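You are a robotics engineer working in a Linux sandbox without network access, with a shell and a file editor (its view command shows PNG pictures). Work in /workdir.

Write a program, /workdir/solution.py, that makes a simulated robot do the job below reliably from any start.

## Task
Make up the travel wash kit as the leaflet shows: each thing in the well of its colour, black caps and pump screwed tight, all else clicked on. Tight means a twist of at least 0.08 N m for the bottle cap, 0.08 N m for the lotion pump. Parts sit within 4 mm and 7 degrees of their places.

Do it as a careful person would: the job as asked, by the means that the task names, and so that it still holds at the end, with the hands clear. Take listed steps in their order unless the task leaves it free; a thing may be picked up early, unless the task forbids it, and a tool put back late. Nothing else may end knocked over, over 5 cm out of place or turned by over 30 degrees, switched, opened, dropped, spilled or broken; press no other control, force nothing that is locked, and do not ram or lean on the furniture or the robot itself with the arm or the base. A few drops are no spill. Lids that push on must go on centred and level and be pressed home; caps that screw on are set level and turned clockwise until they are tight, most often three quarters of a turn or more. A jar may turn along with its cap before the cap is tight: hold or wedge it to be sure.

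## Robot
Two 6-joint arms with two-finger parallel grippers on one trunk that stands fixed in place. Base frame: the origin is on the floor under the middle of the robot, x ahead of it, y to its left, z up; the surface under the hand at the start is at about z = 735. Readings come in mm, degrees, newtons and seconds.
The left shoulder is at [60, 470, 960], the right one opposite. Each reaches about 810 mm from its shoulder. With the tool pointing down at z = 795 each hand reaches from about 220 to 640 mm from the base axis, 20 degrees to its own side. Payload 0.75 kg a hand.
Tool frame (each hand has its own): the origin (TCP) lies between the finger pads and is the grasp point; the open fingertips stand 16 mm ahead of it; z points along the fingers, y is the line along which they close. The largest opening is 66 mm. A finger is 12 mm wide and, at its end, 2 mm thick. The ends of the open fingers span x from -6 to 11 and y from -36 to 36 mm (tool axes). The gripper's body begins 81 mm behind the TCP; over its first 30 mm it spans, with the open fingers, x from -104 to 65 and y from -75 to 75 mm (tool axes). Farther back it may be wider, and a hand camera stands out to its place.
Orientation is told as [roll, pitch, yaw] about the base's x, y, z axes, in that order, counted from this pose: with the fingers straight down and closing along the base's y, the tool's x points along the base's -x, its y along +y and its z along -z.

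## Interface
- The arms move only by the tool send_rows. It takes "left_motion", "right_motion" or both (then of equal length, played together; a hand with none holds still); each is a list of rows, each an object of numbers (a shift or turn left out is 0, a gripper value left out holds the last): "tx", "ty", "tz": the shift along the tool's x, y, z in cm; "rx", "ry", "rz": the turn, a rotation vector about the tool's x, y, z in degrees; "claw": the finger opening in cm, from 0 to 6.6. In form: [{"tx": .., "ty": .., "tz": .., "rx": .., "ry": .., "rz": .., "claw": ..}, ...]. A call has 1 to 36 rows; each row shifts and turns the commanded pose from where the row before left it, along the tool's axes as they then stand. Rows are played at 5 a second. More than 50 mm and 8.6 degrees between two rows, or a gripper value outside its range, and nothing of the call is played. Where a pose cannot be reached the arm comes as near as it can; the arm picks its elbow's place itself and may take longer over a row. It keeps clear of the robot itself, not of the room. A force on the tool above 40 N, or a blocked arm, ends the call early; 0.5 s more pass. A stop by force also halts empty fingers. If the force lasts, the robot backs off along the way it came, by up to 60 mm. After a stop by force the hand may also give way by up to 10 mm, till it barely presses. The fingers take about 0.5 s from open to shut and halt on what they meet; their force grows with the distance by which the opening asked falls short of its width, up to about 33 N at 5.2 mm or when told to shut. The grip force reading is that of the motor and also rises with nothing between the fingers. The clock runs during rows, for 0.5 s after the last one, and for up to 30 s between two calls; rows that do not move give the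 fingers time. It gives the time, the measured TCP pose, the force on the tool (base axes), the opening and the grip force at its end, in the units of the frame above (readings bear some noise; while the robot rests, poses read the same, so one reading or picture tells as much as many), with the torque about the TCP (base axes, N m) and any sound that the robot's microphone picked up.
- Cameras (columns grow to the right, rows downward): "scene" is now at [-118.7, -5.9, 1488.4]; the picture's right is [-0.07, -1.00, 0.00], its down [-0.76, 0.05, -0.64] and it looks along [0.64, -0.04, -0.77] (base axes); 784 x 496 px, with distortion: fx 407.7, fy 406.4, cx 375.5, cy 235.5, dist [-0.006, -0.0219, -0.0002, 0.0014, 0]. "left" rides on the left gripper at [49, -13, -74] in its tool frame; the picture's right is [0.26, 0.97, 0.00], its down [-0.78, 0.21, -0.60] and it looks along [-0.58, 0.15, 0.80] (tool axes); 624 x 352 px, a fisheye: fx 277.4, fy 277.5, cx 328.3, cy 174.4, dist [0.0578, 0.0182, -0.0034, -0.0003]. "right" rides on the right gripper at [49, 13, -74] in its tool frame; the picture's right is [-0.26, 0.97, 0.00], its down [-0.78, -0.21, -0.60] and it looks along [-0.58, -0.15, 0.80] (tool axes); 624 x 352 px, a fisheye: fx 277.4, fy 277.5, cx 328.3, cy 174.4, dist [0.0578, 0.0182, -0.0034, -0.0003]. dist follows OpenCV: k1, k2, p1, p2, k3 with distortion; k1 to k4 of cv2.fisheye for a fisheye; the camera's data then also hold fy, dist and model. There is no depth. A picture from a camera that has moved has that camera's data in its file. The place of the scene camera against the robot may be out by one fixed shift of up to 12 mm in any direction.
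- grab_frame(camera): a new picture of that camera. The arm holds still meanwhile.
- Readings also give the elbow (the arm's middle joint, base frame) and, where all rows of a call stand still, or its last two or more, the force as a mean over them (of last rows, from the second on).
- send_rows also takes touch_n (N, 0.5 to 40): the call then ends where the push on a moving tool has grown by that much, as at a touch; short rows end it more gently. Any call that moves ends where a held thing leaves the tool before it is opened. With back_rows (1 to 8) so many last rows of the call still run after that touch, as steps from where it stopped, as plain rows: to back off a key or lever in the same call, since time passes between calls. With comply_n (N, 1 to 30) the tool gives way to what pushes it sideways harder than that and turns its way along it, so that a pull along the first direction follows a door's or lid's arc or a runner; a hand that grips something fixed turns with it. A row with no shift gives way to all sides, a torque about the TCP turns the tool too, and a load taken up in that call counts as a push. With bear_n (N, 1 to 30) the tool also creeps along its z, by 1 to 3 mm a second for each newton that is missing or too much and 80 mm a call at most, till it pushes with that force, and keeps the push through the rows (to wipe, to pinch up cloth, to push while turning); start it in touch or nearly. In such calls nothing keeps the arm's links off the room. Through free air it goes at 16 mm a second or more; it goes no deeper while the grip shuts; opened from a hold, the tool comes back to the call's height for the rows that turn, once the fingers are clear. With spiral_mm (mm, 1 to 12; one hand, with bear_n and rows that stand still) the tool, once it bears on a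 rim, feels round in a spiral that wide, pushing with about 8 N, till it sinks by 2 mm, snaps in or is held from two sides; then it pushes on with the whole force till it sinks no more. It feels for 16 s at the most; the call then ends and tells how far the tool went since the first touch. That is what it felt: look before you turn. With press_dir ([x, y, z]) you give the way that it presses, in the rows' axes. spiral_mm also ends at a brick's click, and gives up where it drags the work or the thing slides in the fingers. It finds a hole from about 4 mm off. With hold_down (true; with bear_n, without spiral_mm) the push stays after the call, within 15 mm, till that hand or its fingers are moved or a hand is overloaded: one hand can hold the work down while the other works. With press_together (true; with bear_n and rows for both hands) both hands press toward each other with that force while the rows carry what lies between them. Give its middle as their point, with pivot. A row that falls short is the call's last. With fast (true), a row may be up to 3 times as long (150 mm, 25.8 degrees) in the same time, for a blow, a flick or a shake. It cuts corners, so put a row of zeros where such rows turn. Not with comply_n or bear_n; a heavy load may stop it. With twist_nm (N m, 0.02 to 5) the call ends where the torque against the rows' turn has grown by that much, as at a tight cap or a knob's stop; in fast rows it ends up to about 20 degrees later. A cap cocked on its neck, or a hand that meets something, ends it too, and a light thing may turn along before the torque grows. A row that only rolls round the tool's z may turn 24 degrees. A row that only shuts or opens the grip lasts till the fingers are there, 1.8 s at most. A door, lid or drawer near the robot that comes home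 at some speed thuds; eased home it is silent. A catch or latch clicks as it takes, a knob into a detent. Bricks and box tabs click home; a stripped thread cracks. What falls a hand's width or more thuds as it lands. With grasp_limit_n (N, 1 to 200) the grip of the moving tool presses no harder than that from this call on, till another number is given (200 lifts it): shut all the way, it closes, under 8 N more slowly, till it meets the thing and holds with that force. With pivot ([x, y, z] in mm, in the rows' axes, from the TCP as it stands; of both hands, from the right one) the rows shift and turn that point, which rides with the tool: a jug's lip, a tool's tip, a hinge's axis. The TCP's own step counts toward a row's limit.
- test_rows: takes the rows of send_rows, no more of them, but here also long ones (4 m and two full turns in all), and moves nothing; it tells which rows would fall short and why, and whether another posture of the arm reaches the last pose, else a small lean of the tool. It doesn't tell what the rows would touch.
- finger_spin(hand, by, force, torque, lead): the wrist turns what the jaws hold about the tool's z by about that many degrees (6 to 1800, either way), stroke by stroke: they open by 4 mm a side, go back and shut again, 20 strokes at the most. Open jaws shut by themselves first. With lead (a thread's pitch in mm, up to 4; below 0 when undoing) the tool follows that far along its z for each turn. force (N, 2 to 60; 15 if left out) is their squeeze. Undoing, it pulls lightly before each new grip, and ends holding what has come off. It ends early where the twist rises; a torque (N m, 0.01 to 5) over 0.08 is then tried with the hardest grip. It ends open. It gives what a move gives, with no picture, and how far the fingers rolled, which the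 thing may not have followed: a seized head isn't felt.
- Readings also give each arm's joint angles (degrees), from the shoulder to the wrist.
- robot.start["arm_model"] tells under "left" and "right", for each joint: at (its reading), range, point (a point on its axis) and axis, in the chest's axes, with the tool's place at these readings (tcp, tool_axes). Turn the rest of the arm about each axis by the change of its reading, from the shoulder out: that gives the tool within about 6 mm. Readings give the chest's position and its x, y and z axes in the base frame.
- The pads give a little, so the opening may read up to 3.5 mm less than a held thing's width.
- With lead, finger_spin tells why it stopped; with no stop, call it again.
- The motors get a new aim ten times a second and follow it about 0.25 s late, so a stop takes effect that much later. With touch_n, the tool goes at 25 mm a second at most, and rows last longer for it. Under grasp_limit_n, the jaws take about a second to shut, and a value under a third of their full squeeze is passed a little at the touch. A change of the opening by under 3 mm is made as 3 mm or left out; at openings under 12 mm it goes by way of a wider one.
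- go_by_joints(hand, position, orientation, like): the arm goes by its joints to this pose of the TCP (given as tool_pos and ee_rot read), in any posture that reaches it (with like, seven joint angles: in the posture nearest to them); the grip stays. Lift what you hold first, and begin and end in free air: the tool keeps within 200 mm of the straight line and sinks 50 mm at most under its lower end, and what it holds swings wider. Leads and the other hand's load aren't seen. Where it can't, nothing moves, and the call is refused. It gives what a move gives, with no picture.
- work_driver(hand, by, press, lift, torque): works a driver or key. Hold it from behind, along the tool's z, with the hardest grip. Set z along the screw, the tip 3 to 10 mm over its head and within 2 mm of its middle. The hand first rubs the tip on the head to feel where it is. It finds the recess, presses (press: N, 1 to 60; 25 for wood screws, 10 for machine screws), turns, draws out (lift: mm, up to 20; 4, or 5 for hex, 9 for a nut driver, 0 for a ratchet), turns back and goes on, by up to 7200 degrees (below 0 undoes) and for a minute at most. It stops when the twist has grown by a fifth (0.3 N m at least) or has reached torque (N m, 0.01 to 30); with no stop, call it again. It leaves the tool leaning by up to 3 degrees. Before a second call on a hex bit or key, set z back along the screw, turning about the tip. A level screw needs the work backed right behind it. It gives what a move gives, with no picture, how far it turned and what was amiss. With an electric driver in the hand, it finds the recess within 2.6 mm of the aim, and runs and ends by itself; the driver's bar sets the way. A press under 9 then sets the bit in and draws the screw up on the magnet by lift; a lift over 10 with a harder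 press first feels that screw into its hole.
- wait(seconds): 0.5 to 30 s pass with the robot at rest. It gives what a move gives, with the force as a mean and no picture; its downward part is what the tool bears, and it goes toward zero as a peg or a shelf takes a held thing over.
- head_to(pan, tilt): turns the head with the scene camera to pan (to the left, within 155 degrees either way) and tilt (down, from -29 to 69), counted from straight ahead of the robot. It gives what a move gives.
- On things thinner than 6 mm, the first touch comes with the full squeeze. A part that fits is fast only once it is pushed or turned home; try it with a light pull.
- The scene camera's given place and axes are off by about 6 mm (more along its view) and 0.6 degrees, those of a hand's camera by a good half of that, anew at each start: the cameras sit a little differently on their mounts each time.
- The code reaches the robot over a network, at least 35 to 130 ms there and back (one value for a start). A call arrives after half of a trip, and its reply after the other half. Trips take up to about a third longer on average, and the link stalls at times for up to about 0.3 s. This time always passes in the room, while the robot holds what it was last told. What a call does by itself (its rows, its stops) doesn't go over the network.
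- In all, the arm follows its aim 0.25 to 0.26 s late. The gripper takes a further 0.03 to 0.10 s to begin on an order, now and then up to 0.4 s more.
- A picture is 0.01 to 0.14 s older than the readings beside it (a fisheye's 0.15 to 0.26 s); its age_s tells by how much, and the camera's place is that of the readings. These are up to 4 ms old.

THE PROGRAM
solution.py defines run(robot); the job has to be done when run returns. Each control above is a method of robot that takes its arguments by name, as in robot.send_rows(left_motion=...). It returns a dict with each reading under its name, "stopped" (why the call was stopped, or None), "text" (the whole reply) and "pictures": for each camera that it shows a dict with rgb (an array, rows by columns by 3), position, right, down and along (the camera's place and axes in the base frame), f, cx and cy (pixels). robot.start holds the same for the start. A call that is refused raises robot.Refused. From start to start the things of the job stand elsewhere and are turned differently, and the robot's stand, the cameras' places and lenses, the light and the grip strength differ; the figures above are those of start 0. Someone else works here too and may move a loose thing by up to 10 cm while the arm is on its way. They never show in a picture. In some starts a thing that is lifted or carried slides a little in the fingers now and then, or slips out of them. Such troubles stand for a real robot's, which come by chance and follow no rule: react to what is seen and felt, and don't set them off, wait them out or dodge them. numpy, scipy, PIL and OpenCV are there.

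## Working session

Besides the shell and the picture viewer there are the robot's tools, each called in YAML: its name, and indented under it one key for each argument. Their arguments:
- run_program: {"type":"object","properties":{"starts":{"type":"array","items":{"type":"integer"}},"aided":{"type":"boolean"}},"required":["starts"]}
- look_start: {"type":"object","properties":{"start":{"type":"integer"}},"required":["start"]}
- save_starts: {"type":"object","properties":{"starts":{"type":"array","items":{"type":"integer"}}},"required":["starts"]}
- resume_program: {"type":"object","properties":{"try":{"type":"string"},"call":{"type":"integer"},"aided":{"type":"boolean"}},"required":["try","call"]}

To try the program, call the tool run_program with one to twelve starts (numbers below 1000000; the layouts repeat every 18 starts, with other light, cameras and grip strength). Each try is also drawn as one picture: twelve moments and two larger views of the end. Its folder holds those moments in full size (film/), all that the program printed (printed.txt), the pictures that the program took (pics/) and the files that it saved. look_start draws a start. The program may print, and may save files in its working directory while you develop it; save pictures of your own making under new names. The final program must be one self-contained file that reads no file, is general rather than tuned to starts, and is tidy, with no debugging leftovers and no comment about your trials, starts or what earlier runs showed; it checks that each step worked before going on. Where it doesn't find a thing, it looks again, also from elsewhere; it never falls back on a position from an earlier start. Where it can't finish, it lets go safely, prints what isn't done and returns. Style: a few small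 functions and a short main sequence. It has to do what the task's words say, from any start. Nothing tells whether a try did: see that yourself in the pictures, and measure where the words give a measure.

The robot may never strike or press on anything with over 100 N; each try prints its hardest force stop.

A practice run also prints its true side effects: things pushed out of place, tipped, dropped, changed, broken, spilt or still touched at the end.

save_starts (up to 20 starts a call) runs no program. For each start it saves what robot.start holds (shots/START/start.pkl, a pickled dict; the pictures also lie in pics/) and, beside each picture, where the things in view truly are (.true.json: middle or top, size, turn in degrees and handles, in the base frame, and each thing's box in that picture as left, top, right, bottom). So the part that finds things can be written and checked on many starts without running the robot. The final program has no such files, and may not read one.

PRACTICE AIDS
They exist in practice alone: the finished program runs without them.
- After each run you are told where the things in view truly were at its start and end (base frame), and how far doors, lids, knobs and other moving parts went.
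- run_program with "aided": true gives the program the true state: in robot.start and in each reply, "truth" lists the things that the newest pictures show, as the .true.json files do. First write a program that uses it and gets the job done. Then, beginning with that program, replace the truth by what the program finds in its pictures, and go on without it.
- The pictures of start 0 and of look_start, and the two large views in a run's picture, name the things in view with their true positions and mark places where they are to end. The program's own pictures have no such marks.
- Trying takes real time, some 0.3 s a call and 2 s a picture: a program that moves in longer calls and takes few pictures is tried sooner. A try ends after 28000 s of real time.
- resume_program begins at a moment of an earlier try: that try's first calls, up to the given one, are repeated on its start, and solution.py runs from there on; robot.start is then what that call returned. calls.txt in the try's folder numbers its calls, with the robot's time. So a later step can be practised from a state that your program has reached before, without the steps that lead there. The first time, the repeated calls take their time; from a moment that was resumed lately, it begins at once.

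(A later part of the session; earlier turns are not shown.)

run_program:
  starts: [158,159,160,161,162,163,164,165,166,167,168,169]

```text
start 158: the program ran to its end; ended at 2654 s after 1686 calls; force stops 0; side effects: none; picture: runs/036_start158/film.png
truly, at the start (base frame, mm): wash kit caddy middle [445.0, -53.0, 751.0], turned -89.0 degrees; shampoo bottle middle [428.0, 191.0, 774.0], turned 148.0 degrees; conditioner bottle middle [498.0, 295.0, 774.0], turned -115.0 degrees; lotion bottle middle [650.0, 274.0, 774.0], turned -96.0 degrees; day cream pot middle [368.0, -237.0, 750.0], turned 119.0 degrees; night cream pot middle [582.0, 279.0, 750.0], turned -25.0 degrees; toothbrush handle middle [331.0, 83.0, 770.0], turned 114.0 degrees; lip balm middle [300.0, -187.0, 766.0], turned 95.0 degrees; bottle nozzle middle [271.0, 326.0, 743.0], turned -127.0 degrees; bottle cap middle [263.0, 167.0, 747.0], turned -36.0 degrees; bottle nozzle middle [321.0, -18.0, 743.0], turned -150.0 degrees; bottle cap middle [296.0, -95.0, 747.0], turned 148.0 degrees; pot lid middle [434.0, 120.0, 740.0], turned -92.0 degrees; pot lid middle [362.0, 290.0, 740.0], turned -156.0 degrees; lotion pump middle [545.0, -344.0, 750.0], turned -94.0 degrees; pump cover middle [306.0, -283.0, 747.0], turned 95.0 degrees
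truly, at the end (base frame, mm): wash kit caddy middle [446.0, -53.0, 751.0], turned -90.0 degrees; shampoo bottle middle [479.0, 13.0, 780.0], turned 87.0 degrees; conditioner bottle middle [480.0, -53.0, 780.0], turned -93.0 degrees; lotion bottle middle [481.0, -118.0, 780.0], turned -89.0 degrees; day cream pot middle [417.0, 26.0, 770.0], turned 164.0 degrees; night cream pot middle [417.0, -29.0, 770.0], turned -56.0 degrees; toothbrush handle middle [418.0, -85.0, 776.0], turned 70.0 degrees; lip balm middle [418.0, -135.0, 772.0], turned 96.0 degrees; bottle cap middle [480.0, -53.0, 820.0], turned -110.0 degrees; bottle cap middle [479.0, 13.0, 820.0], turned -16.0 degrees; pot lid middle [417.0, 26.0, 785.0], turned -109.0 degrees; pot lid middle [417.0, -29.0, 785.0], turned 123.0 degrees; lotion pump middle [481.0, -118.0, 803.0], turned 26.0 degrees; pump cover middle [481.0, -118.0, 836.0], turned 139.0 degrees; toothbrush cover middle [418.0, -85.0, 839.0], turned -152.0 degrees; roller spool middle [300.0, 600.0, 774.0], turned -90.0 degrees
pump cover: it is not where it was
The kit is made up.

start 159: the program ran to its end; ended at 3046 s after 2002 calls; force stops 0; side effects: none; picture: runs/036_start159/film.png
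truly, at the start (base frame, mm): wash kit caddy middle [560.0, -86.0, 751.0], turned -90.0 degrees; shampoo bottle middle [485.0, 109.0, 774.0], turned -68.0 degrees; conditioner bottle middle [398.0, 91.0, 774.0], turned 32.0 degrees; lotion bottle middle [536.0, 203.0, 774.0], turned -173.0 degrees; day cream pot middle [366.0, 238.0, 750.0], turned -144.0 degrees; night cream pot middle [614.0, 223.0, 750.0], turned -149.0 degrees; toothbrush handle middle [404.0, -158.0, 770.0], turned 1.0 degrees; lip balm middle [686.0, -317.0, 766.0], turned 94.0 degrees; bottle nozzle middle [473.0, 295.0, 743.0], turned 151.0 degrees; bottle cap middle [423.0, -106.0, 747.0], turned 135.0 degrees; bottle nozzle middle [457.0, 161.0, 743.0], turned 22.0 degrees; bottle cap middle [428.0, 15.0, 747.0], turned 123.0 degrees; pot lid middle [557.0, 97.0, 740.0], turned -138.0 degrees; pot lid middle [456.0, 227.0, 740.0], turned -133.0 degrees; lotion pump middle [423.0, -277.0, 750.0], turned 122.0 degrees; pump cover middle [502.0, -273.0, 747.0], turned -167.0 degrees
truly, at the end (base frame, mm): wash kit caddy middle [559.0, -87.0, 751.0], turned -90.0 degrees; shampoo bottle middle [594.0, -21.0, 780.0], turned -93.0 degrees; conditioner bottle middle [593.0, -87.0, 780.0], turned -94.0 degrees; lotion bottle middle [594.0, -152.0, 780.0], turned 90.0 degrees; day cream pot middle [531.0, -7.0, 770.0], turned 172.0 degrees; night cream pot middle [530.0, -63.0, 770.0], turned 166.0 degrees; toothbrush handle middle [531.0, -118.0, 776.0], turned -37.0 degrees; lip balm middle [530.0, -168.0, 772.0], turned 97.0 degrees; bottle cap middle [593.0, -87.0, 820.0], turned 41.0 degrees; bottle cap middle [594.0, -21.0, 820.0], turned -15.0 degrees; pot lid middle [530.0,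 -63.0, 785.0], turned -130.0 degrees; pot lid middle [531.0, -7.0, 785.0], turned 118.0 degrees; lotion pump middle [594.0, -152.0, 803.0], turned 37.0 degrees; pump cover middle [594.0, -152.0, 836.0], turned -167.0 degrees; toothbrush head middle [531.0, -118.0, 834.0], turned -94.0 degrees; toothbrush cover middle [531.0, -118.0, 839.0], turned -153.0 degrees
day cream pot: it is not where it was
The kit is made up.

start 160: the program ran to its end; ended at 2569 s after 1571 calls; force stops 0; side effects: none; picture: runs/036_start160/film.png
truly, at the start (base frame, mm): wash kit caddy middle [495.0, -5.0, 751.0], turned -90.0 degrees; shampoo bottle middle [306.0, 139.0, 774.0], turned 82.0 degrees; conditioner bottle middle [454.0, 307.0, 774.0], turned 58.0 degrees; lotion bottle middle [351.0, 358.0, 774.0], turned -138.0 degrees; day cream pot middle [334.0, -238.0, 750.0], turned -77.0 degrees; night cream pot middle [370.0, 265.0, 750.0], turned 138.0 degrees; toothbrush handle middle [452.0, -277.0, 770.0], turned 166.0 degrees; lip balm middle [354.0, 101.0, 766.0], turned 51.0 degrees; bottle nozzle middle [641.0, 218.0, 743.0], turned -163.0 degrees; bottle cap middle [296.0, 36.0, 747.0], turned -63.0 degrees; bottle nozzle middle [570.0, 367.0, 743.0], turned -88.0 degrees; bottle cap middle [539.0, 216.0, 747.0], turned 119.0 degrees; pot lid middle [463.0, 215.0, 740.0], turned 82.0 degrees; pot lid middle [382.0, 17.0, 740.0], turned -5.0 degrees; lotion pump middle [462.0, -180.0, 750.0], turned 160.0 degrees; pump cover middle [403.0, -247.0, 747.0], turned 22.0 degrees
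truly, at the end (base frame, mm): wash kit caddy middle [494.0, -7.0, 751.0], turned -92.0 degrees; shampoo bottle middle [530.0, 58.0, 780.0], turned 85.0 degrees; conditioner bottle middle [528.0, -8.0, 780.0], turned 86.0 degrees; lotion bottle middle [527.0, -74.0, 780.0], turned -92.0 degrees; day cream pot middle [468.0, 75.0, 770.0], turned 38.0 degrees; night cream pot middle [465.0, 18.0, 770.0], turned 72.0 degrees; toothbrush handle middle [464.0, -38.0, 776.0], turned 147.0 degrees; lip balm middle [463.0, -87.0, 772.0], turned 40.0 degrees; bottle cap middle [530.0, 58.0, 820.0], turned 130.0 degrees; bottle cap middle [528.0, -8.0, 820.0], turned -111.0 degrees; pot lid middle [465.0, 18.0, 785.0], turned 54.0 degrees; pot lid middle [468.0, 75.0, 785.0], turned -7.0 degrees; lotion pump middle [527.0, -74.0, 803.0], turned 39.0 degrees; pump cover middle [527.0, -74.0, 836.0], turned 74.0 degrees; toothbrush cover middle [464.0, -38.0, 839.0], turned 179.0 degrees; roller spool middle [350.0, 650.0, 774.0], turned -90.0 degrees
The kit is made up.

start 161: the program ran to its end; ended at 2617 s after 1621 calls; force stops 0; side effects: none; picture: runs/036_start161/film.png
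truly, at the start (base frame, mm): wash kit caddy middle [495.0, -17.0, 751.0], turned -93.0 degrees; shampoo bottle middle [324.0, 194.0, 774.0], turned -139.0 degrees; conditioner bottle middle [489.0, 216.0, 774.0], turned -96.0 degrees; lotion bottle middle [607.0, 406.0, 774.0], turned 111.0 degrees; day cream pot middle [350.0, -84.0, 750.0], turned -180.0 degrees; night cream pot middle [370.0, 133.0, 750.0], turned 91.0 degrees; toothbrush handle middle [325.0, -134.0, 770.0], turned -70.0 degrees; lip balm middle [471.0, 144.0, 766.0], turned 92.0 degrees; bottle nozzle middle [316.0, 22.0, 743.0], turned -77.0 degrees; bottle cap middle [443.0, 294.0, 747.0], turned -130.0 degrees; bottle nozzle middle [368.0, 249.0, 743.0], turned 68.0 degrees; bottle cap middle [589.0, 292.0, 747.0], turned 135.0 degrees; pot lid middle [424.0, 363.0, 740.0], turned -60.0 degrees; pot lid middle [578.0, 224.0, 740.0], turned -121.0 degrees; lotion pump middle [379.0, 11.0, 750.0], turned 69.0 degrees; pump cover middle [304.0, -21.0, 747.0], turned -2.0 degrees
truly, at the end (base frame, mm): wash kit caddy middle [498.0, -17.0, 751.0], turned -93.0 degrees; shampoo bottle middle [536.0, 48.0, 780.0], turned -96.0 degrees; conditioner bottle middle [532.0, -18.0, 780.0], turned -96.0 degrees; lotion bottle middle [529.0, -84.0, 780.0], turned 86.0 degrees; day cream pot middle [474.0, 64.0, 770.0], turned -163.0 degrees; night cream pot middle [471.0, 8.0, 770.0], turned 56.0 degrees; toothbrush handle middle [468.0, -47.0, 776.0], turned -109.0 degrees; lip balm middle [465.0, -97.0, 772.0], turned 64.0 degrees; bottle cap middle [536.0, 48.0, 820.0], turned -9.0 degrees; bottle cap middle [532.0, -18.0, 820.0], turned -149.0 degrees; pot lid middle [471.0, 8.0, 785.0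], turned -145.0 degrees; pot lid middle [474.0, 64.0, 785.0], turned -142.0 degrees; lotion pump middle [529.0, -84.0, 803.0], turned 27.0 degrees; pump cover middle [529.0, -84.0, 836.0], turned -23.0 degrees; toothbrush cover middle [468.0, -47.0, 839.0], turned -156.0 degrees; roller spool middle [350.0, 650.0, 774.0], turned -90.0 degrees
The kit is made up.

start 162: the program ran to its end; ended at 2688 s after 1647 calls; force stops 0; side effects: none; picture: runs/036_start162/film.png
truly, at the start (base frame, mm): wash kit caddy middle [459.0, -71.0, 751.0], turned -89.0 degrees; shampoo bottle middle [376.0, 338.0, 774.0], turned 157.0 degrees; conditioner bottle middle [396.0, 172.0, 774.0], turned -65.0 degrees; lotion bottle middle [341.0, -44.0, 774.0], turned -143.0 degrees; day cream pot middle [336.0, -131.0, 750.0], turned 9.0 degrees; night cream pot middle [274.0, -157.0, 750.0], turned 88.0 degrees; toothbrush handle middle [251.0, -304.0, 770.0], turned -58.0 degrees; lip balm middle [265.0, -1.0, 766.0], turned 93.0 degrees; bottle nozzle middle [348.0, 114.0, 743.0], turned -118.0 degrees; bottle cap middle [531.0, 309.0, 747.0], turned 20.0 degrees; bottle nozzle middle [411.0, 96.0, 743.0], turned 122.0 degrees; bottle cap middle [335.0, 167.0, 747.0], turned -128.0 degrees; pot lid middle [296.0, 273.0, 740.0], turned 49.0 degrees; pot lid middle [575.0, 207.0, 740.0], turned 82.0 degrees; lotion pump middle [298.0, -332.0, 750.0], turned -87.0 degrees; pump cover middle [404.0, -314.0, 747.0], turned -77.0 degrees
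truly, at the end (base frame, mm): wash kit caddy middle [428.0, -49.0, 751.0], turned -92.0 degrees; shampoo bottle middle [464.0, 16.0, 780.0], turned 85.0 degrees; conditioner bottle middle [462.0, -50.0, 780.0], turned -95.0 degrees; lotion bottle middle [460.0, -116.0, 780.0], turned -92.0 degrees; day cream pot middle [402.0, 31.0, 770.0], turned 53.0 degrees; night cream pot middle [400.0, -25.0, 770.0], turned 59.0 degrees; toothbrush handle middle [398.0, -80.0, 776.0], turned -97.0 degrees; lip balm middle [398.0, -130.0, 772.0], turned 69.0 degrees; bottle cap middle [462.0, -50.0, 820.0], turned 131.0 degrees; bottle cap middle [464.0, 16.0, 820.0], turned 12.0 degrees; pot lid middle [400.0, -25.0, 785.0], turned -33.0 degrees; pot lid middle [402.0, 31.0, 785.0], turned 55.0 degrees; lotion pump middle [460.0, -116.0, 803.0], turned 35.0 degrees; pump cover middle [460.0, -116.0, 836.0], turned -78.0 degrees; toothbrush cover middle [398.0, -80.0, 839.0], turned -128.0 degrees; roller spool middle [300.0, 600.0, 774.0], turned -90.0 degrees
The kit is made up.

start 163: the program ran to its end; ended at 2684 s after 1599 calls; force stops 0; side effects: none; picture: runs/036_start163/film.png
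truly, at the start (base frame, mm): wash kit caddy middle [511.0, -44.0, 751.0], turned -90.0 degrees; shampoo bottle middle [504.0, 317.0, 774.0], turned 142.0 degrees; conditioner bottle middle [349.0, 48.0, 774.0], turned -59.0 degrees; lotion bottle middle [363.0, 168.0, 774.0], turned -29.0 degrees; day cream pot middle [402.0, -312.0, 750.0], turned -11.0 degrees; night cream pot middle [484.0, 119.0, 750.0], turned 162.0 degrees; toothbrush handle middle [413.0, -99.0, 770.0], turned -157.0 degrees; lip balm middle [334.0, -184.0, 766.0], turned 27.0 degrees; bottle nozzle middle [454.0, 276.0, 743.0], turned 176.0 degrees; bottle cap middle [515.0, 207.0, 747.0], turned 149.0 degrees; bottle nozzle middle [603.0, 334.0, 743.0], turned 97.0 degrees; bottle cap middle [456.0, 191.0, 747.0], turned 60.0 degrees; pot lid middle [433.0, 334.0, 740.0], turned 174.0 degrees; pot lid middle [362.0, 307.0, 740.0], turned 32.0 degrees; lotion pump middle [509.0, -219.0, 750.0], turned -143.0 degrees; pump cover middle [343.0, -109.0, 747.0], turned 18.0 degrees
truly, at the end (base frame, mm): wash kit caddy middle [510.0, -45.0, 751.0], turned -92.0 degrees; shampoo bottle middle [547.0, 20.0, 780.0], turned 85.0 degrees; conditioner bottle middle [545.0, -46.0, 780.0], turned -95.0 degrees; lotion bottle middle [541.0, -112.0, 780.0], turned -92.0 degrees; day cream pot middle [485.0, 36.0, 770.0], turned 104.0 degrees; night cream pot middle [482.0, -20.0, 770.0], turned 171.0 degrees; toothbrush handle middle [480.0, -76.0, 777.0], turned 175.0 degrees; lip balm middle [479.0, -125.0, 772.0], turned 26.0 degrees; bottle cap middle [547.0, 20.0, 820.0], turned -90.0 degrees; bottle cap middle [545.0, -46.0, 820.0], turned -44.0 degrees; pot lid middle [482.0, -20.0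, 785.0], turned 83.0 degrees; pot lid middle [485.0, 36.0, 785.0], turned -41.0 degrees; lotion pump middle [541.0, -112.0, 803.0], turned 52.0 degrees; pump cover middle [541.0, -112.0, 836.0], turned 2.0 degrees; toothbrush head middle [554.0, -365.0, 809.0], turned -103.0 degrees; toothbrush cover middle [463.0, -220.0, 746.0], turned -45.0 degrees
toothbrush head: the hand met something
toothbrush head: the fingers did not close on it
toothbrush head: the fingers did not close on it
toothbrush head: it is not where it was
toothbrush head: the hand met something
toothbrush head: the hand met something
toothbrush head: the hand met something
toothbrush head: the hand met something
toothbrush head: given up
Not done: toothbrush head, brush cover

start 164: the program ran to its end; ended at 2518 s after 1637 calls; force stops 0; side effects: none; picture: runs/036_start164/film.png
truly, at the start (base frame, mm): wash kit caddy middle [450.0, -102.0, 751.0], turned -89.0 degrees; shampoo bottle middle [560.0, 261.0, 774.0], turned -63.0 degrees; conditioner bottle middle [363.0, 165.0, 774.0], turned 5.0 degrees; lotion bottle middle [443.0, 236.0, 774.0], turned 88.0 degrees; day cream pot middle [288.0, -186.0, 750.0], turned -110.0 degrees; night cream pot middle [274.0, 211.0, 750.0], turned -142.0 degrees; toothbrush handle middle [352.0, -375.0, 770.0], turned -75.0 degrees; lip balm middle [501.0, -248.0, 766.0], turned -170.0 degrees; bottle nozzle middle [400.0, 40.0, 743.0], turned -90.0 degrees; bottle cap middle [287.0, -56.0, 747.0], turned 0.0 degrees; bottle nozzle middle [364.0, 270.0, 743.0], turned -172.0 degrees; bottle cap middle [294.0, 148.0, 747.0], turned 175.0 degrees; pot lid middle [338.0, 34.0, 740.0], turned 156.0 degrees; pot lid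 middle [555.0, 161.0, 740.0], turned -64.0 degrees; lotion pump middle [315.0, -296.0, 750.0], turned -132.0 degrees; pump cover middle [494.0, -409.0, 747.0], turned -6.0 degrees
truly, at the end (base frame, mm): wash kit caddy middle [450.0, -102.0, 751.0], turned -89.0 degrees; shampoo bottle middle [483.0, -35.0, 780.0], turned -91.0 degrees; conditioner bottle middle [484.0, -101.0, 780.0], turned 88.0 degrees; lotion bottle middle [486.0, -167.0, 780.0], turned 93.0 degrees; day cream pot middle [420.0, -23.0, 770.0], turned -137.0 degrees; night cream pot middle [420.0, -78.0, 770.0], turned -50.0 degrees; toothbrush handle middle [423.0, -134.0, 776.0], turned -90.0 degrees; lip balm middle [424.0, -185.0, 772.0], turned -178.0 degrees; bottle cap middle [483.0, -35.0, 820.0], turned 152.0 degrees; bottle cap middle [484.0, -101.0, 820.0], turned -51.0 degrees; pot lid middle [420.0, -78.0, 785.0], turned -148.0 degrees; pot lid middle [420.0, -23.0, 785.0], turned -80.0 degrees; lotion pump middle [486.0, -167.0, 803.0], turned 111.0 degrees; pump cover middle [486.0, -167.0, 836.0], turned 5.0 degrees; toothbrush head middle [423.0, -135.0, 834.0], turned -89.0 degrees; toothbrush cover middle [423.0, -134.0, 839.0], turned 164.0 degrees
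The kit is made up.

start 165: the program ran to its end; ended at 2491 s after 1532 calls; force stops 0; side effects: none; picture: runs/036_start165/film.png
truly, at the start (base frame, mm): wash kit caddy middle [501.0, -34.0, 751.0], turned -91.0 degrees; shampoo bottle middle [539.0, 257.0, 774.0], turned -36.0 degrees; conditioner bottle middle [391.0, 146.0, 774.0], turned 34.0 degrees; lotion bottle middle [744.0, 263.0, 774.0], turned 121.0 degrees; day cream pot middle [478.0, 251.0, 750.0], turned -179.0 degrees; night cream pot middle [387.0, 76.0, 750.0], turned -167.0 degrees; toothbrush handle middle [408.0, -60.0, 770.0], turned 0.0 degrees; lip balm middle [344.0, -212.0, 766.0], turned 99.0 degrees; bottle nozzle middle [406.0, 261.0, 743.0], turned 15.0 degrees; bottle cap middle [360.0, -34.0, 747.0], turned -120.0 degrees; bottle nozzle middle [292.0, 150.0, 743.0], turned -113.0 degrees; bottle cap middle [323.0, -142.0, 747.0], turned 69.0 degrees; pot lid middle [347.0, 292.0, 740.0], turned -163.0 degrees; pot lid middle [300.0, 402.0, 740.0], turned 1.0 degrees; lotion pump middle [480.0, -247.0, 750.0], turned 106.0 degrees; pump cover middle [675.0, -296.0, 747.0], turned -21.0 degrees
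truly, at the end (base frame, mm): wash kit caddy middle [500.0, -35.0, 751.0], turned -92.0 degrees; shampoo bottle middle [536.0, 30.0, 780.0], turned -95.0 degrees; conditioner bottle middle [534.0, -36.0, 780.0], turned 85.0 degrees; lotion bottle middle [532.0, -101.0, 780.0], turned 87.0 degrees; day cream pot middle [474.0, 46.0, 770.0], turned 161.0 degrees; night cream pot middle [472.0, -11.0, 770.0], turned -177.0 degrees; toothbrush handle middle [471.0, -66.0, 776.0], turned -18.0 degrees; lip balm middle [469.0, -116.0, 772.0], turned 97.0 degrees; bottle cap middle [536.0, 30.0, 820.0], turned 73.0 degrees; bottle cap middle [534.0, -36.0, 820.0], turned -79.0 degrees; pot lid middle [474.0, 46.0, 785.0], turned 124.0 degrees; pot lid middle [472.0, -11.0, 785.0], turned 72.0 degrees; lotion pump middle [532.0, -101.0, 803.0], turned 69.0 degrees; pump cover middle [532.0, -101.0, 836.0], turned -13.0 degrees; toothbrush cover middle [471.0, -66.0, 839.0], turned 159.0 degrees; roller spool middle [350.0, 650.0, 774.0], turned -90.0 degrees
The kit is made up.

start 166: the program ran to its end; ended at 2723 s after 1715 calls; force stops 0; side effects: none; picture: runs/036_start166/film.png
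truly, at the start (base frame, mm): wash kit caddy middle [499.0, 2.0, 751.0], turned -92.0 degrees; shampoo bottle middle [527.0, 221.0, 774.0], turned -1.0 degrees; conditioner bottle middle [447.0, 259.0, 774.0], turned 51.0 degrees; lotion bottle middle [389.0, 198.0, 774.0], turned 77.0 degrees; day cream pot middle [346.0, -245.0, 750.0], turned 160.0 degrees; night cream pot middle [315.0, 96.0, 750.0], turned -162.0 degrees; toothbrush handle middle [392.0, 20.0, 770.0], turned -21.0 degrees; lip balm middle [477.0, -256.0, 766.0], turned -94.0 degrees; bottle nozzle middle [288.0, 155.0, 743.0], turned 178.0 degrees; bottle cap middle [383.0, -69.0, 747.0], turned 141.0 degrees; bottle nozzle middle [488.0, 363.0, 743.0], turned -27.0 degrees; bottle cap middle [312.0, 256.0, 747.0], turned -108.0 degrees; pot lid middle [303.0, 318.0, 740.0], turned -47.0 degrees; pot lid middle [574.0, 292.0, 740.0], turned -128.0 degrees; lotion pump middle [477.0, -187.0, 750.0], turned 135.0 degrees; pump cover middle [454.0, -326.0, 747.0], turned 105.0 degrees
truly, at the end (base frame, mm): wash kit caddy middle [501.0, 1.0, 751.0], turned -92.0 degrees; shampoo bottle middle [537.0, 65.0, 780.0], turned 88.0 degrees; conditioner bottle middle [535.0, 0.0, 780.0], turned 88.0 degrees; lotion bottle middle [533.0, -66.0, 780.0], turned 89.0 degrees; day cream pot middle [475.0, 81.0, 770.0], turned -100.0 degrees; night cream pot middle [474.0, 25.0, 770.0], turned 179.0 degrees; toothbrush handle middle [471.0, -30.0, 776.0], turned -59.0 degrees; lip balm middle [469.0, -81.0, 772.0], turned -79.0 degrees; bottle cap middle [535.0, 0.0, 820.0], turned -68.0 degrees; bottle cap middle [537.0, 65.0, 820.0], turned 16.0 degrees; pot lid middle [474.0, 25.0, 785.0], turned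 6.0 degrees; pot lid middle [475.0, 81.0, 785.0], turned -157.0 degrees; lotion pump middle [533.0, -66.0, 803.0], turned 53.0 degrees; pump cover middle [533.0, -66.0, 836.0], turned 94.0 degrees; toothbrush cover middle [471.0, -30.0, 839.0], turned 171.0 degrees; roller spool middle [350.0, 650.0, 774.0], turned -90.0 degrees
The kit is made up.

start 167: the program ran to its end; ended at 2500 s after 1492 calls; force stops 0; side effects: none; picture: runs/036_start167/film.png
truly, at the start (base frame, mm): wash kit caddy middle [502.0, 42.0, 751.0], turned -91.0 degrees; shampoo bottle middle [487.0, 232.0, 774.0], turned -165.0 degrees; conditioner bottle middle [542.0, 296.0, 774.0], turned -58.0 degrees; lotion bottle middle [307.0, 297.0, 774.0], turned -65.0 degrees; day cream pot middle [394.0, -113.0, 750.0], turned 116.0 degrees; night cream pot middle [347.0, -246.0, 750.0], turned 59.0 degrees; toothbrush handle middle [310.0, 73.0, 770.0], turned 63.0 degrees; lip balm middle [318.0, -324.0, 766.0], turned -74.0 degrees; bottle nozzle middle [389.0, 138.0, 743.0], turned 52.0 degrees; bottle cap middle [311.0, -106.0, 747.0], turned -50.0 degrees; bottle nozzle middle [401.0, 245.0, 743.0], turned -107.0 degrees; bottle cap middle [701.0, 323.0, 747.0], turned -101.0 degrees; pot lid middle [400.0, 354.0, 740.0], turned -43.0 degrees; pot lid middle [299.0, 162.0, 740.0], turned 41.0 degrees; lotion pump middle [662.0, -260.0, 750.0], turned 126.0 degrees; pump cover middle [381.0, -38.0, 747.0], turned -106.0 degrees
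truly, at the end (base frame, mm): wash kit caddy middle [502.0, 41.0, 751.0], turned -91.0 degrees; shampoo bottle middle [537.0, 106.0, 780.0], turned -94.0 degrees; conditioner bottle middle [536.0, 40.0, 780.0], turned -94.0 degrees; lotion bottle middle [535.0, -25.0, 780.0], turned -92.0 degrees; day cream pot middle [475.0, 121.0, 770.0], turned 155.0 degrees; night cream pot middle [474.0, 65.0, 770.0], turned 176.0 degrees; toothbrush handle middle [473.0, 9.0, 776.0], turned 89.0 degrees; lip balm middle [471.0, -41.0, 772.0], turned -93.0 degrees; bottle cap middle [537.0, 106.0, 820.0], turned 152.0 degrees; bottle cap middle [536.0, 40.0, 820.0], turned 49.0 degrees; pot lid middle [475.0, 121.0, 785.0], turned -62.0 degrees; pot lid middle [474.0, 65.0, 785.0], turned 40.0 degrees; lotion pump middle [535.0, -25.0, 803.0], turned 89.0 degrees; pump cover middle [535.0, -25.0, 836.0], turned -124.0 degrees; toothbrush cover middle [473.0, 9.0, 839.0], turned 170.0 degrees; roller spool middle [350.0, 650.0, 774.0], turned -90.0 degrees
The kit is made up.

start 168: the program ran to its end; ended at 2579 s after 1612 calls; force stops 0; side effects: none; picture: runs/036_start168/film.png
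truly, at the start (base frame, mm): wash kit caddy middle [501.0, 6.0, 751.0], turned -95.0 degrees; shampoo bottle middle [384.0, 6.0, 774.0], turned -78.0 degrees; conditioner bottle middle [594.0, 333.0, 774.0], turned 26.0 degrees; lotion bottle middle [311.0, 200.0, 774.0], turned -42.0 degrees; day cream pot middle [305.0, 97.0, 750.0], turned -72.0 degrees; night cream pot middle [371.0, -163.0, 750.0], turned 91.0 degrees; toothbrush handle middle [401.0, -242.0, 770.0], turned -147.0 degrees; lip balm middle [388.0, -69.0, 766.0], turned -133.0 degrees; bottle nozzle middle [396.0, 275.0, 743.0], turned -64.0 degrees; bottle cap middle [328.0, -33.0, 747.0], turned 55.0 degrees; bottle nozzle middle [472.0, 229.0, 743.0], turned 96.0 degrees; bottle cap middle [365.0, 66.0, 747.0], turned -78.0 degrees; pot lid middle [395.0, 350.0, 740.0], turned 44.0 degrees; pot lid middle [531.0, 180.0, 740.0], turned -139.0 degrees; lotion pump middle [444.0, -171.0, 750.0], turned 121.0 degrees; pump cover middle [309.0, -231.0, 747.0], turned 45.0 degrees
truly, at the end (base frame, mm): wash kit caddy middle [500.0, 4.0, 751.0], turned -96.0 degrees; shampoo bottle middle [541.0, 66.0, 780.0], turned -99.0 degrees; conditioner bottle middle [534.0, 1.0, 780.0], turned 81.0 degrees; lotion bottle middle [527.0, -65.0, 780.0], turned 83.0 degrees; day cream pot middle [480.0, 87.0, 770.0], turned -59.0 degrees; night cream pot middle [475.0, 31.0, 770.0], turned 168.0 degrees; toothbrush handle middle [468.0, -24.0, 776.0], turned -142.0 degrees; lip balm middle [463.0, -74.0, 772.0], turned -141.0 degrees; bottle cap middle [534.0, 1.0, 820.0], turned -130.0 degrees; bottle cap middle [541.0, 66.0, 820.0], turned 87.0 degrees; pot lid middle [480.0, 87.0, 785.0], turned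 19.0 degrees; pot lid middle [475.0, 31.0, 785.0], turned -154.0 degrees; lotion pump middle [527.0, -65.0, 803.0], turned 43.0 degrees; pump cover middle [527.0, -65.0, 836.0], turned 88.0 degrees; toothbrush cover middle [468.0, -24.0, 839.0], turned -136.0 degrees; roller spool middle [350.0, 650.0, 774.0], turned -90.0 degrees
lotion bottle: it is not where it was
The kit is made up.

start 169: the program ran to its end; ended at 2762 s after 1702 calls; force stops 0; side effects: none; picture: runs/036_start169/film.png
truly, at the start (base frame, mm): wash kit caddy middle [487.0, -14.0, 751.0], turned -90.0 degrees; shampoo bottle middle [413.0, 153.0, 774.0], turned -171.0 degrees; conditioner bottle middle [436.0, 288.0, 774.0], turned -7.0 degrees; lotion bottle middle [537.0, 163.0, 774.0], turned 12.0 degrees; day cream pot middle [323.0, -221.0, 750.0], turned -45.0 degrees; night cream pot middle [531.0, 267.0, 750.0], turned -109.0 degrees; toothbrush handle middle [288.0, -277.0, 770.0], turned 39.0 degrees; lip balm middle [287.0, 148.0, 766.0], turned 132.0 degrees; bottle nozzle middle [615.0, 248.0, 743.0], turned -11.0 degrees; bottle cap middle [384.0, 90.0, 747.0], turned 68.0 degrees; bottle nozzle middle [462.0, 353.0, 743.0], turned 107.0 degrees; bottle cap middle [353.0, -52.0, 747.0], turned 52.0 degrees; pot lid middle [664.0, 381.0, 740.0], turned 90.0 degrees; pot lid middle [686.0, 267.0, 740.0], turned -16.0 degrees; lotion pump middle [506.0, -168.0, 750.0], turned 10.0 degrees; pump cover middle [635.0, -260.0, 747.0], turned 170.0 degrees
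truly, at the end (base frame, mm): wash kit caddy middle [487.0, -15.0, 751.0], turned -91.0 degrees; shampoo bottle middle [522.0, 50.0, 780.0], turned -94.0 degrees; conditioner bottle middle [521.0, -16.0, 780.0], turned -94.0 degrees; lotion bottle middle [520.0, -82.0, 780.0], turned 89.0 degrees; day cream pot middle [459.0, 64.0, 770.0], turned 64.0 degrees; night cream pot middle [459.0, 8.0, 770.0], turned -153.0 degrees; toothbrush handle middle [458.0, -47.0, 776.0], turned -34.0 degrees; lip balm middle [457.0, -97.0, 772.0], turned 121.0 degrees; bottle cap middle [521.0, -16.0, 820.0], turned -107.0 degrees; bottle cap middle [522.0, 50.0, 820.0], turned -114.0 degrees; pot lid middle [459.0, 64.0, 785.0], turned 53.0 degrees; pot lid middle [459.0, 8.0, 785.0], turned -53.0 degrees; lotion pump middle [520.0, -82.0, 803.0], turned 41.0 degrees; pump cover middle [520.0, -82.0, 836.0], turned 159.0 degrees; toothbrush cover middle [458.0, -47.0, 839.0], turned -154.0 degrees; roller spool middle [350.0, 650.0, 774.0], turned -90.0 degrees
The kit is made up.
```

View /workdir/runs/036_start163/film.png

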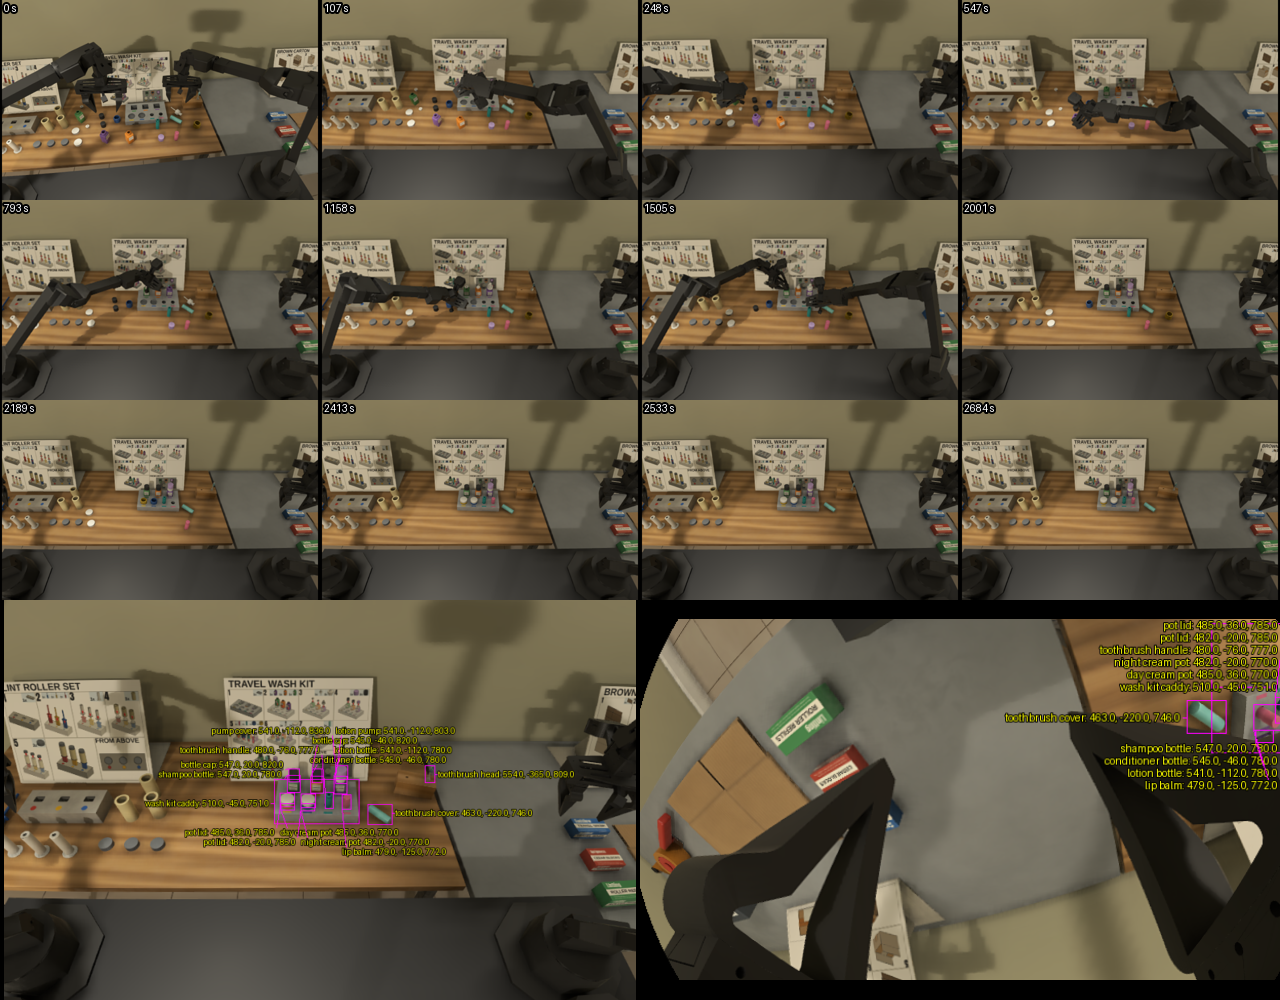

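```bash
cd /workdir && cp solution.py tmp/solution_run036.py && cp -r src tmp/src_run036 && ls runs/036_start163 && ls runs/036_start163/pics | grep png | tail -90 | tr '\n' ' ' && tail -150 runs/036_start163/calls.txt | cut -c1-170 | head -90
```

```text
calls.txt
film
film.png
pics
printed.txt
solution.py
389_scene.png 393_left.png 397_left.png 400_left.png 403_left.png 406_left.png 412_left.png 415_left.png 418_left.png 442_left.png 446_left.png 450_left.png 454_left.png 457_scene.png 460_left.png 463_left.png 466_left.png 471_left.png 474_left.png 477_left.png 503_right.png 506_right.png 509_right.png 512_right.png 531_right.png 535_right.png 539_right.png 542_right.png 545_right.png 549_right.png 573_right.png 577_right.png 581_right.png 586_right.png 589_scene.png 592_right.png 595_right.png 598_right.png 603_right.png 611_left.png 616_left.png 624_left.png 629_left.png 645_left.png 650_left.png 658_left.png 664_left.png 681_right.png 686_left.png 700_right.png 703_right.png 706_right.png 714_right.png 722_right.png 730_right.png 739_right.png 747_right.png 755_right.png 763_right.png 772_right.png 780_right.png 788_right.png 796_right.png 812_right.png 816_scene.png 819_left.png 822_left.png 825_left.png 830_left.png 833_left.png 836_left.png 854_left.png 859_right.png 874_left.png 877_left.png 880_left.png 888_left.png 896_left.png 904_left.png 913_left.png 921_left.png 929_left.png 937_left.png 945_left.png 953_left.png 962_left.png 970_left.png 978_left.png 994_right.png 997_scene.png 1448 2434.2 s send_rows
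1449 2435.4 s send_rows
1450 2437.4 s send_rows
1451 2441.7 s send_rows
1452 2442.5 s go_by_joints
1453 2442.7 s grab_frame
1454 2449.4 s send_rows
1455 2450.2 s go_by_joints
1456 2450.3 s grab_frame
1457 2453.4 s send_rows
1458 2454.9 s send_rows
1459 2455.0 s grab_frame
1460 2457.5 s send_rows
1461 2458.7 s send_rows
1462 2458.8 s grab_frame
1463 2460.7 s send_rows
1464 2462.1 s send_rows
1465 2463.5 s send_rows
1466 2464.3 s send_rows
1467 2465.4 s send_rows
1468 2467.4 s send_rows
1469 2471.7 s send_rows
1470 2472.5 s go_by_joints
1471 2472.7 s grab_frame
1472 2476.4 s send_rows
1473 2477.2 s go_by_joints
1474 2478.0 s send_rows
1475 2478.2 s grab_frame
1476 2481.2 s send_rows
1477 2482.0 s go_by_joints
1478 2482.8 s send_rows
1479 2483.0 s grab_frame
1480 2485.8 s send_rows
1481 2486.6 s go_by_joints
1482 2487.4 s send_rows
1483 2487.6 s grab_frame
1484 2490.4 s send_rows
1485 2491.2 s go_by_joints
1486 2492.0 s send_rows
1487 2492.2 s grab_frame
1488 2498.8 s send_rows
1489 2499.6 s go_by_joints
1490 2502.2 s send_rows
1491 2503.1 s go_by_joints
1492 2503.9 s send_rows
1493 2504.1 s grab_frame
1494 2507.1 s send_rows
1495 2507.9 s go_by_joints
1496 2508.7 s send_rows
1497 2508.8 s grab_frame
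1498 2515.1 s send_rows
1499 2515.9 s go_by_joints
1500 2516.0 s grab_frame
1501 2518.8 s send_rows
1502 2520.3 s send_rows
1503 2520.4 s grab_frame
1504 2522.7 s send_rows
1505 2523.9 s send_rows
1506 2524.1 s grab_frame
1507 2525.4 s send_rows
1508 2526.4 s send_rows
1509 2528.4 s send_rows
1510 2532.5 s send_rows
1511 2533.3 s go_by_joints
1512 2533.4 s grab_frame
1513 2537.2 s send_rows
1514 2538.0 s go_by_joints
1515 2538.8 s send_rows
1516 2538.9 s grab_frame
1517 2541.9 s send_rows
1518 2542.7 s go_by_joints
1519 2543.6 s send_rows
1520 2543.7 s grab_frame
1521 2546.5 s send_rows
1522 2547.3 s go_by_joints
1523 2548.1 s send_rows
1524 2548.3 s grab_frame
1525 2551.1 s send_rows
1526 2551.9 s go_by_joints
1527 2552.7 s send_rows
1528 2552.8 s grab_frame
1529 2559.4 s send_rows
1530 2560.3 s go_by_joints
1531 2562.9 s send_rows
1532 2563.8 s go_by_joints
1533 2564.6 s send_rows
1534 2564.7 s grab_frame
1535 2567.7 s send_rows
1536 2568.5 s go_by_joints
1537 2569.3 s send_rows
```

```bash
cd /workdir && ls runs/036_start163/pics | grep png | awk -F_ '$1>1425' | sort -n | tr '\n' ' '; python3 - <<'E'
import cv2,glob,numpy as np,os
fs=sorted([f for f in glob.glob('/workdir/runs/036_start163/pics/*.png') if int(os.path.basename(f).split('_')[0])>1430 and 'scene' not in f],key=lambda f:int(os.path.basename(f).split('_')[0]))
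sel=fs[:6]+[f for f in fs if os.path.basename(f)[:4] in('1500','1503','1506')]
ims=[]
for f in sel:
    im=cv2.imread(f); cv2.putText(im,os.path.basename(f),(5,20),0,0.6,(0,255,255),1); ims.append(im)
while len(ims)%3: ims.append(0*ims[0])
cv2.imwrite('/workdir/tmp/m.png',np.vstack([np.hstack(ims[i:i+3]) for i in range(0,len(ims),3)]))
E
cat src/f_tsearch.py
```

```text
1430_left.png 1433_scene.png 1436_left.png 1439_left.png 1442_left.png 1447_left.png 1450_left.png 1453_left.png 1474_left.png 1477_scene.png 1481_right.png 1485_right.png 1488_right.png 1491_right.png 1499_scene.png 1502_right.png 1505_right.png 1508_right.png 1517_scene.png 1520_right.png 1523_right.png 1526_right.png 1535_scene.png 1539_left.png 1543_left.png 1547_left.png 1551_left.png 1557_right.png 1561_right.png 1564_right.png 1567_right.png 1570_right.png 1576_scene.png 1580_left.png 1584_left.png 1588_left.png 1592_left.png 1598_right.png 1602_right.png 1606_right.png 1610_right.png 1613_right.png 1620_scene.png 1623_right.png 1626_right.png 1633_scene.png 1636_right.png 1639_right.png 1646_scene.png 1649_right.png 1652_right.png # ---------------------------------------------------------------- finding things on the table

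CELL = 4.0
CROSS = np.array([0 * X, X, Y, -X, -Y])
TABLE = plane_grid((300, 540), CELL) + [500, 50, 0]


def resting_poses(thing, angle, roll=0):
    """The ways in which the thing may rest at this angle from upright, with its middle over the origin."""
    shape, R = thing.shape, turn(Y, angle) @ turn(Z, roll)
    height = -((shape.hull() - shape.middle) @ R[2]).min()
    if shape is HEAD and not angle:
        height = HEAD_IN_STAND[2, 3] + shape.middle[2]
    yaws = range(0, 360, 15) if angle % 180 else (0,)
    return [pose((TABLE_Z + height) * Z, turn(Z, yaw) @ R) @ pose(-shape.middle) for yaw in yaws]


def table_slice(view, z, known):
    """The pixels of the table's cells at the height z, and whether they are in sight past the known things."""
    uv = view.pixels(TABLE + z * Z)
    seen = sample(view.clear, uv)
    for thing in known:
        points = apply(thing.T, thing.shape.hull())
        shadow = view.eye + (points - view.eye) * (view.eye[2] - z) / np.maximum(view.eye[2] - points[:, 2:], 30)
        cv2.fillConvexPoly(seen, cv2.convexHull(((shadow - TABLE[0, 0])[:, :2] / CELL + 0.5).astype(np.int32)), 0)
    return uv, seen


def match_maps(thing, poses, views, known):
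    """For each pose and cell: how much of the thing's colour lies inside its shape and how little round it."""
    T, near = poses[0], plane_grid((52, 52), CELL)
    levels = [apply(T, thing.shape.middle)[2]] if tilt(T) > 45 else T[2, 3] + thing.shape.high * np.array([0.15, 0.5, 0.8])
    total, weight = np.zeros((2, len(poses), *TABLE.shape[:2]), np.float32)
    for view, z in itertools.product(views, levels):
        uv, seen = table_slice(view, z, known)
        colour = sample(view.likeness[thing.colour], uv) * seen
        sharp = np.minimum(1.5 * view.focal[0] / np.linalg.norm(TABLE + z * Z - view.eye, axis=2), 1)
        for k, T in enumerate(poses):
            distance = thing.shape.distance(apply(inverse(T), near + z * Z))
            inside, ring = (w / w.sum() for w in (np.clip(0.5 - distance / CELL, 0, 1), 1.0 * (abs(distance - 7) < 4)))
            (a, a_seen), (b, b_seen) = ([cv2.filter2D(m, -1, w) for m in (colour, seen)] for w in (inside, ring))
            total[k] += sharp * a_seen * cv2.dilate(a - a_seen * b / (b_seen + 0.01), np.ones((3, 3)))
            weight[k] += sharp * a_seen ** 2
    return total / (weight + 0.15 * len(levels))


def candidates(thing, poses, views, known, region, n=5):
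    """The n poses in a region of the table that match best, some way apart, and how well they do."""
    maps = match_maps(thing, poses, views, known)
    best = cv2.GaussianBlur(maps.max(0), (0, 0), 0.8) * region
    while n and best.max() > 0.1:
        cell = np.unravel_index(best.argmax(), best.shape)
        T, match = shifted(poses[maps[:, cell[0], cell[1]].argmax()], TABLE[cell]), best[cell]
        best[np.linalg.norm(TABLE - TABLE[cell], axis=2) < 25] = 0
        if clearances(T[None], thing.shape.hull()[None], known)[0] > -8:
            n -= 1
            yield T, match


def fit_thing(thing, views, prior, spread, reaches, frame, colour=None, blockers=(), start=None):
    """Like fit, with the spread along and about the axes of frame."""
    inner = inverse(frame) @ prior

    def outline(eye):
        return placed(inner, thing.outline(apply(inverse(inner), eye)))

    start = None if start is None else start @ inverse(inner)
    T, share, count = fit(views, outline, frame, spread, reaches, colour, blockers, start)
    return T @ inner, share, count


def fit_loose(thing, views, prior, reaches, **options):
    """Fits a thing that may have slid or turned, but stays as level as it is."""
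    lean = 1.5 if thing.shape is HEAD else 0.7
    yaw = 10 if thing.square or tilt(prior) > 45 else 3 * (thing.shape is HEAD)
    frame = pose(apply(prior, thing.shape.middle))
    return fit_thing(thing, views, prior, (8, 8, 1.5, lean, lean, yaw), reaches, frame, **options)


def nearest_views(views, points, n):
    def coarseness(view):
        return np.linalg.norm(view.eye - points.mean(0)) / view.focal[0] / (view.sees(points).mean() ** 3 + 1e-3)

    return sorted(views, key=coarseness)[:n]


def outline_match(thing, T, views, known):
    """The pose near T that fits the edges in the best of the views, and how well it does."""
    views = nearest_views(views, apply(T, thing.shape.hull()), 3)
    if thing.shape is HEAD and tilt(T) < 45:
        return best_fit(fit(views, stand_outline, spun(T, yaw), (4, 4, 1, 0, 0, 4), (5, 3, 2), blockers=known)
                        for yaw in range(-126, -53, 8))
    return best_fit(fit_loose(thing, [view], spun(T, yaw), (8, 5, 3, 2), colour=thing.colour, blockers=known)
                    for view in views for yaw in range(0, 90 if thing.square and tilt(T) < 45 else 1, 23))


def stand_outline(eye):
    """The edges of the brush head and its stand, in the head's frame."""
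    head = HEAD.outline(eye)
    return np.vstack([head[head[:, 0, 2] > 0], placed(inverse(HEAD_IN_STAND), STAND.outline(apply(HEAD_IN_STAND, eye)))])


def labels_along_y(thing, T, views):
    """T turned so that a bottle's labels are on its y faces."""
    def plainness(T):
        total = 0.0
        for view, side in itertools.product(views, (1, -1)):
            face = apply(T, [(x, side * 17, z) for x in (-5, 0, 5) for z in (39, 45, 51)])
            facing = max(unit(view.eye - face[4]) @ T[:3, 1] * side, 0)
            total += facing ** 2 * view.sees(face) @ (sample(view.likeness[thing.colour], view.pixels(face)) - 0.4)
        return total

    return min((T, spun(T, 90)), key=plainness)


def search(thing, views, known, region):
    """Where the views show the thing in a region of the table, apart from the known things; None if nowhere."""
    found = []
    for angle in thing.tilts if thing.strayed else thing.tilts[:1]:
        for rough, match in candidates(thing, resting_poses(thing, angle), views, known, region):
            fitted = outline_match(thing, rough, views, known)
            found.append((match + worth(fitted), fitted[0]))
    search.found = sorted(found, key=lambda f: -f[0])  #DBG
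    score, T = max(found, key=lambda f: f[0], default=(0, None))
    if score < thing.sure_at:
        return None
    return labels_along_y(thing, T, views) if thing.square else T


def search_leaflets(view, caddy):
    """The leaflet behind the caddy and the neighbour's one to the left of it."""
    board = np.pad(np.full((60, 84), 1 / 60 / 84, np.float32), 3, constant_values=-1 / 900)
    paper = view.likeness["grey"] * np.minimum(view.rgb.mean(2) / np.mean(view.grey), 1)
    sheet, feet = plane_grid((162.5, 1100), 5.0).swapaxes(0, 1) + 150 * X, caddy[0, 3] + np.arange(40, 170, 4)
    strips = [sample(paper, view.pixels(apply(pose([x, 0, TABLE_Z], turn(Y, -60)), sheet))) for x in feet]
    match = np.array([cv2.matchTemplate(strip, board, cv2.TM_CCORR)[0] for strip in strips])
    y = 5.0 * np.arange(match.shape[1]) - 877.5
    behind, to_the_left = abs(y - caddy[1, 3]) < 200, y > caddy[1, 3] + 450
    places = [np.unravel_index((match - ~where).argmax(), match.shape) for where in (behind, to_the_left)]
    return [Thing("leaflet", LEAFLET, T=pose([feet[i], y[k], TABLE_Z], turn(Z, -90))) for i, k in places]


def has_gone(thing, view, others):
    """Whether the picture shows bare table where a part of the thing should be."""
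    for share in (0.15, 0.5, 0.8):
        points = apply(thing.T, 3 * CROSS + share * thing.shape.high * Z)
        if unblocked(view, points, others).all() and sample(view.likeness["bare"], view.pixels(points)).min() > 0.6:
            return True
    return False


def hollowness(end, radius, view):
    """How much darker than its rim the round end at this pose is within."""
    spokes = circle_edges(0 * X, radius)[:, :1] * np.linspace(0.27, 0.89, 15)[:, None]
    light = sample(view.rgb, view.pixels(apply(end, spokes))).mean(2)
    return 1 - np.percentile(light[:, :10].min(1) / (light[:, 11:].max(1) + 1), 25)
```

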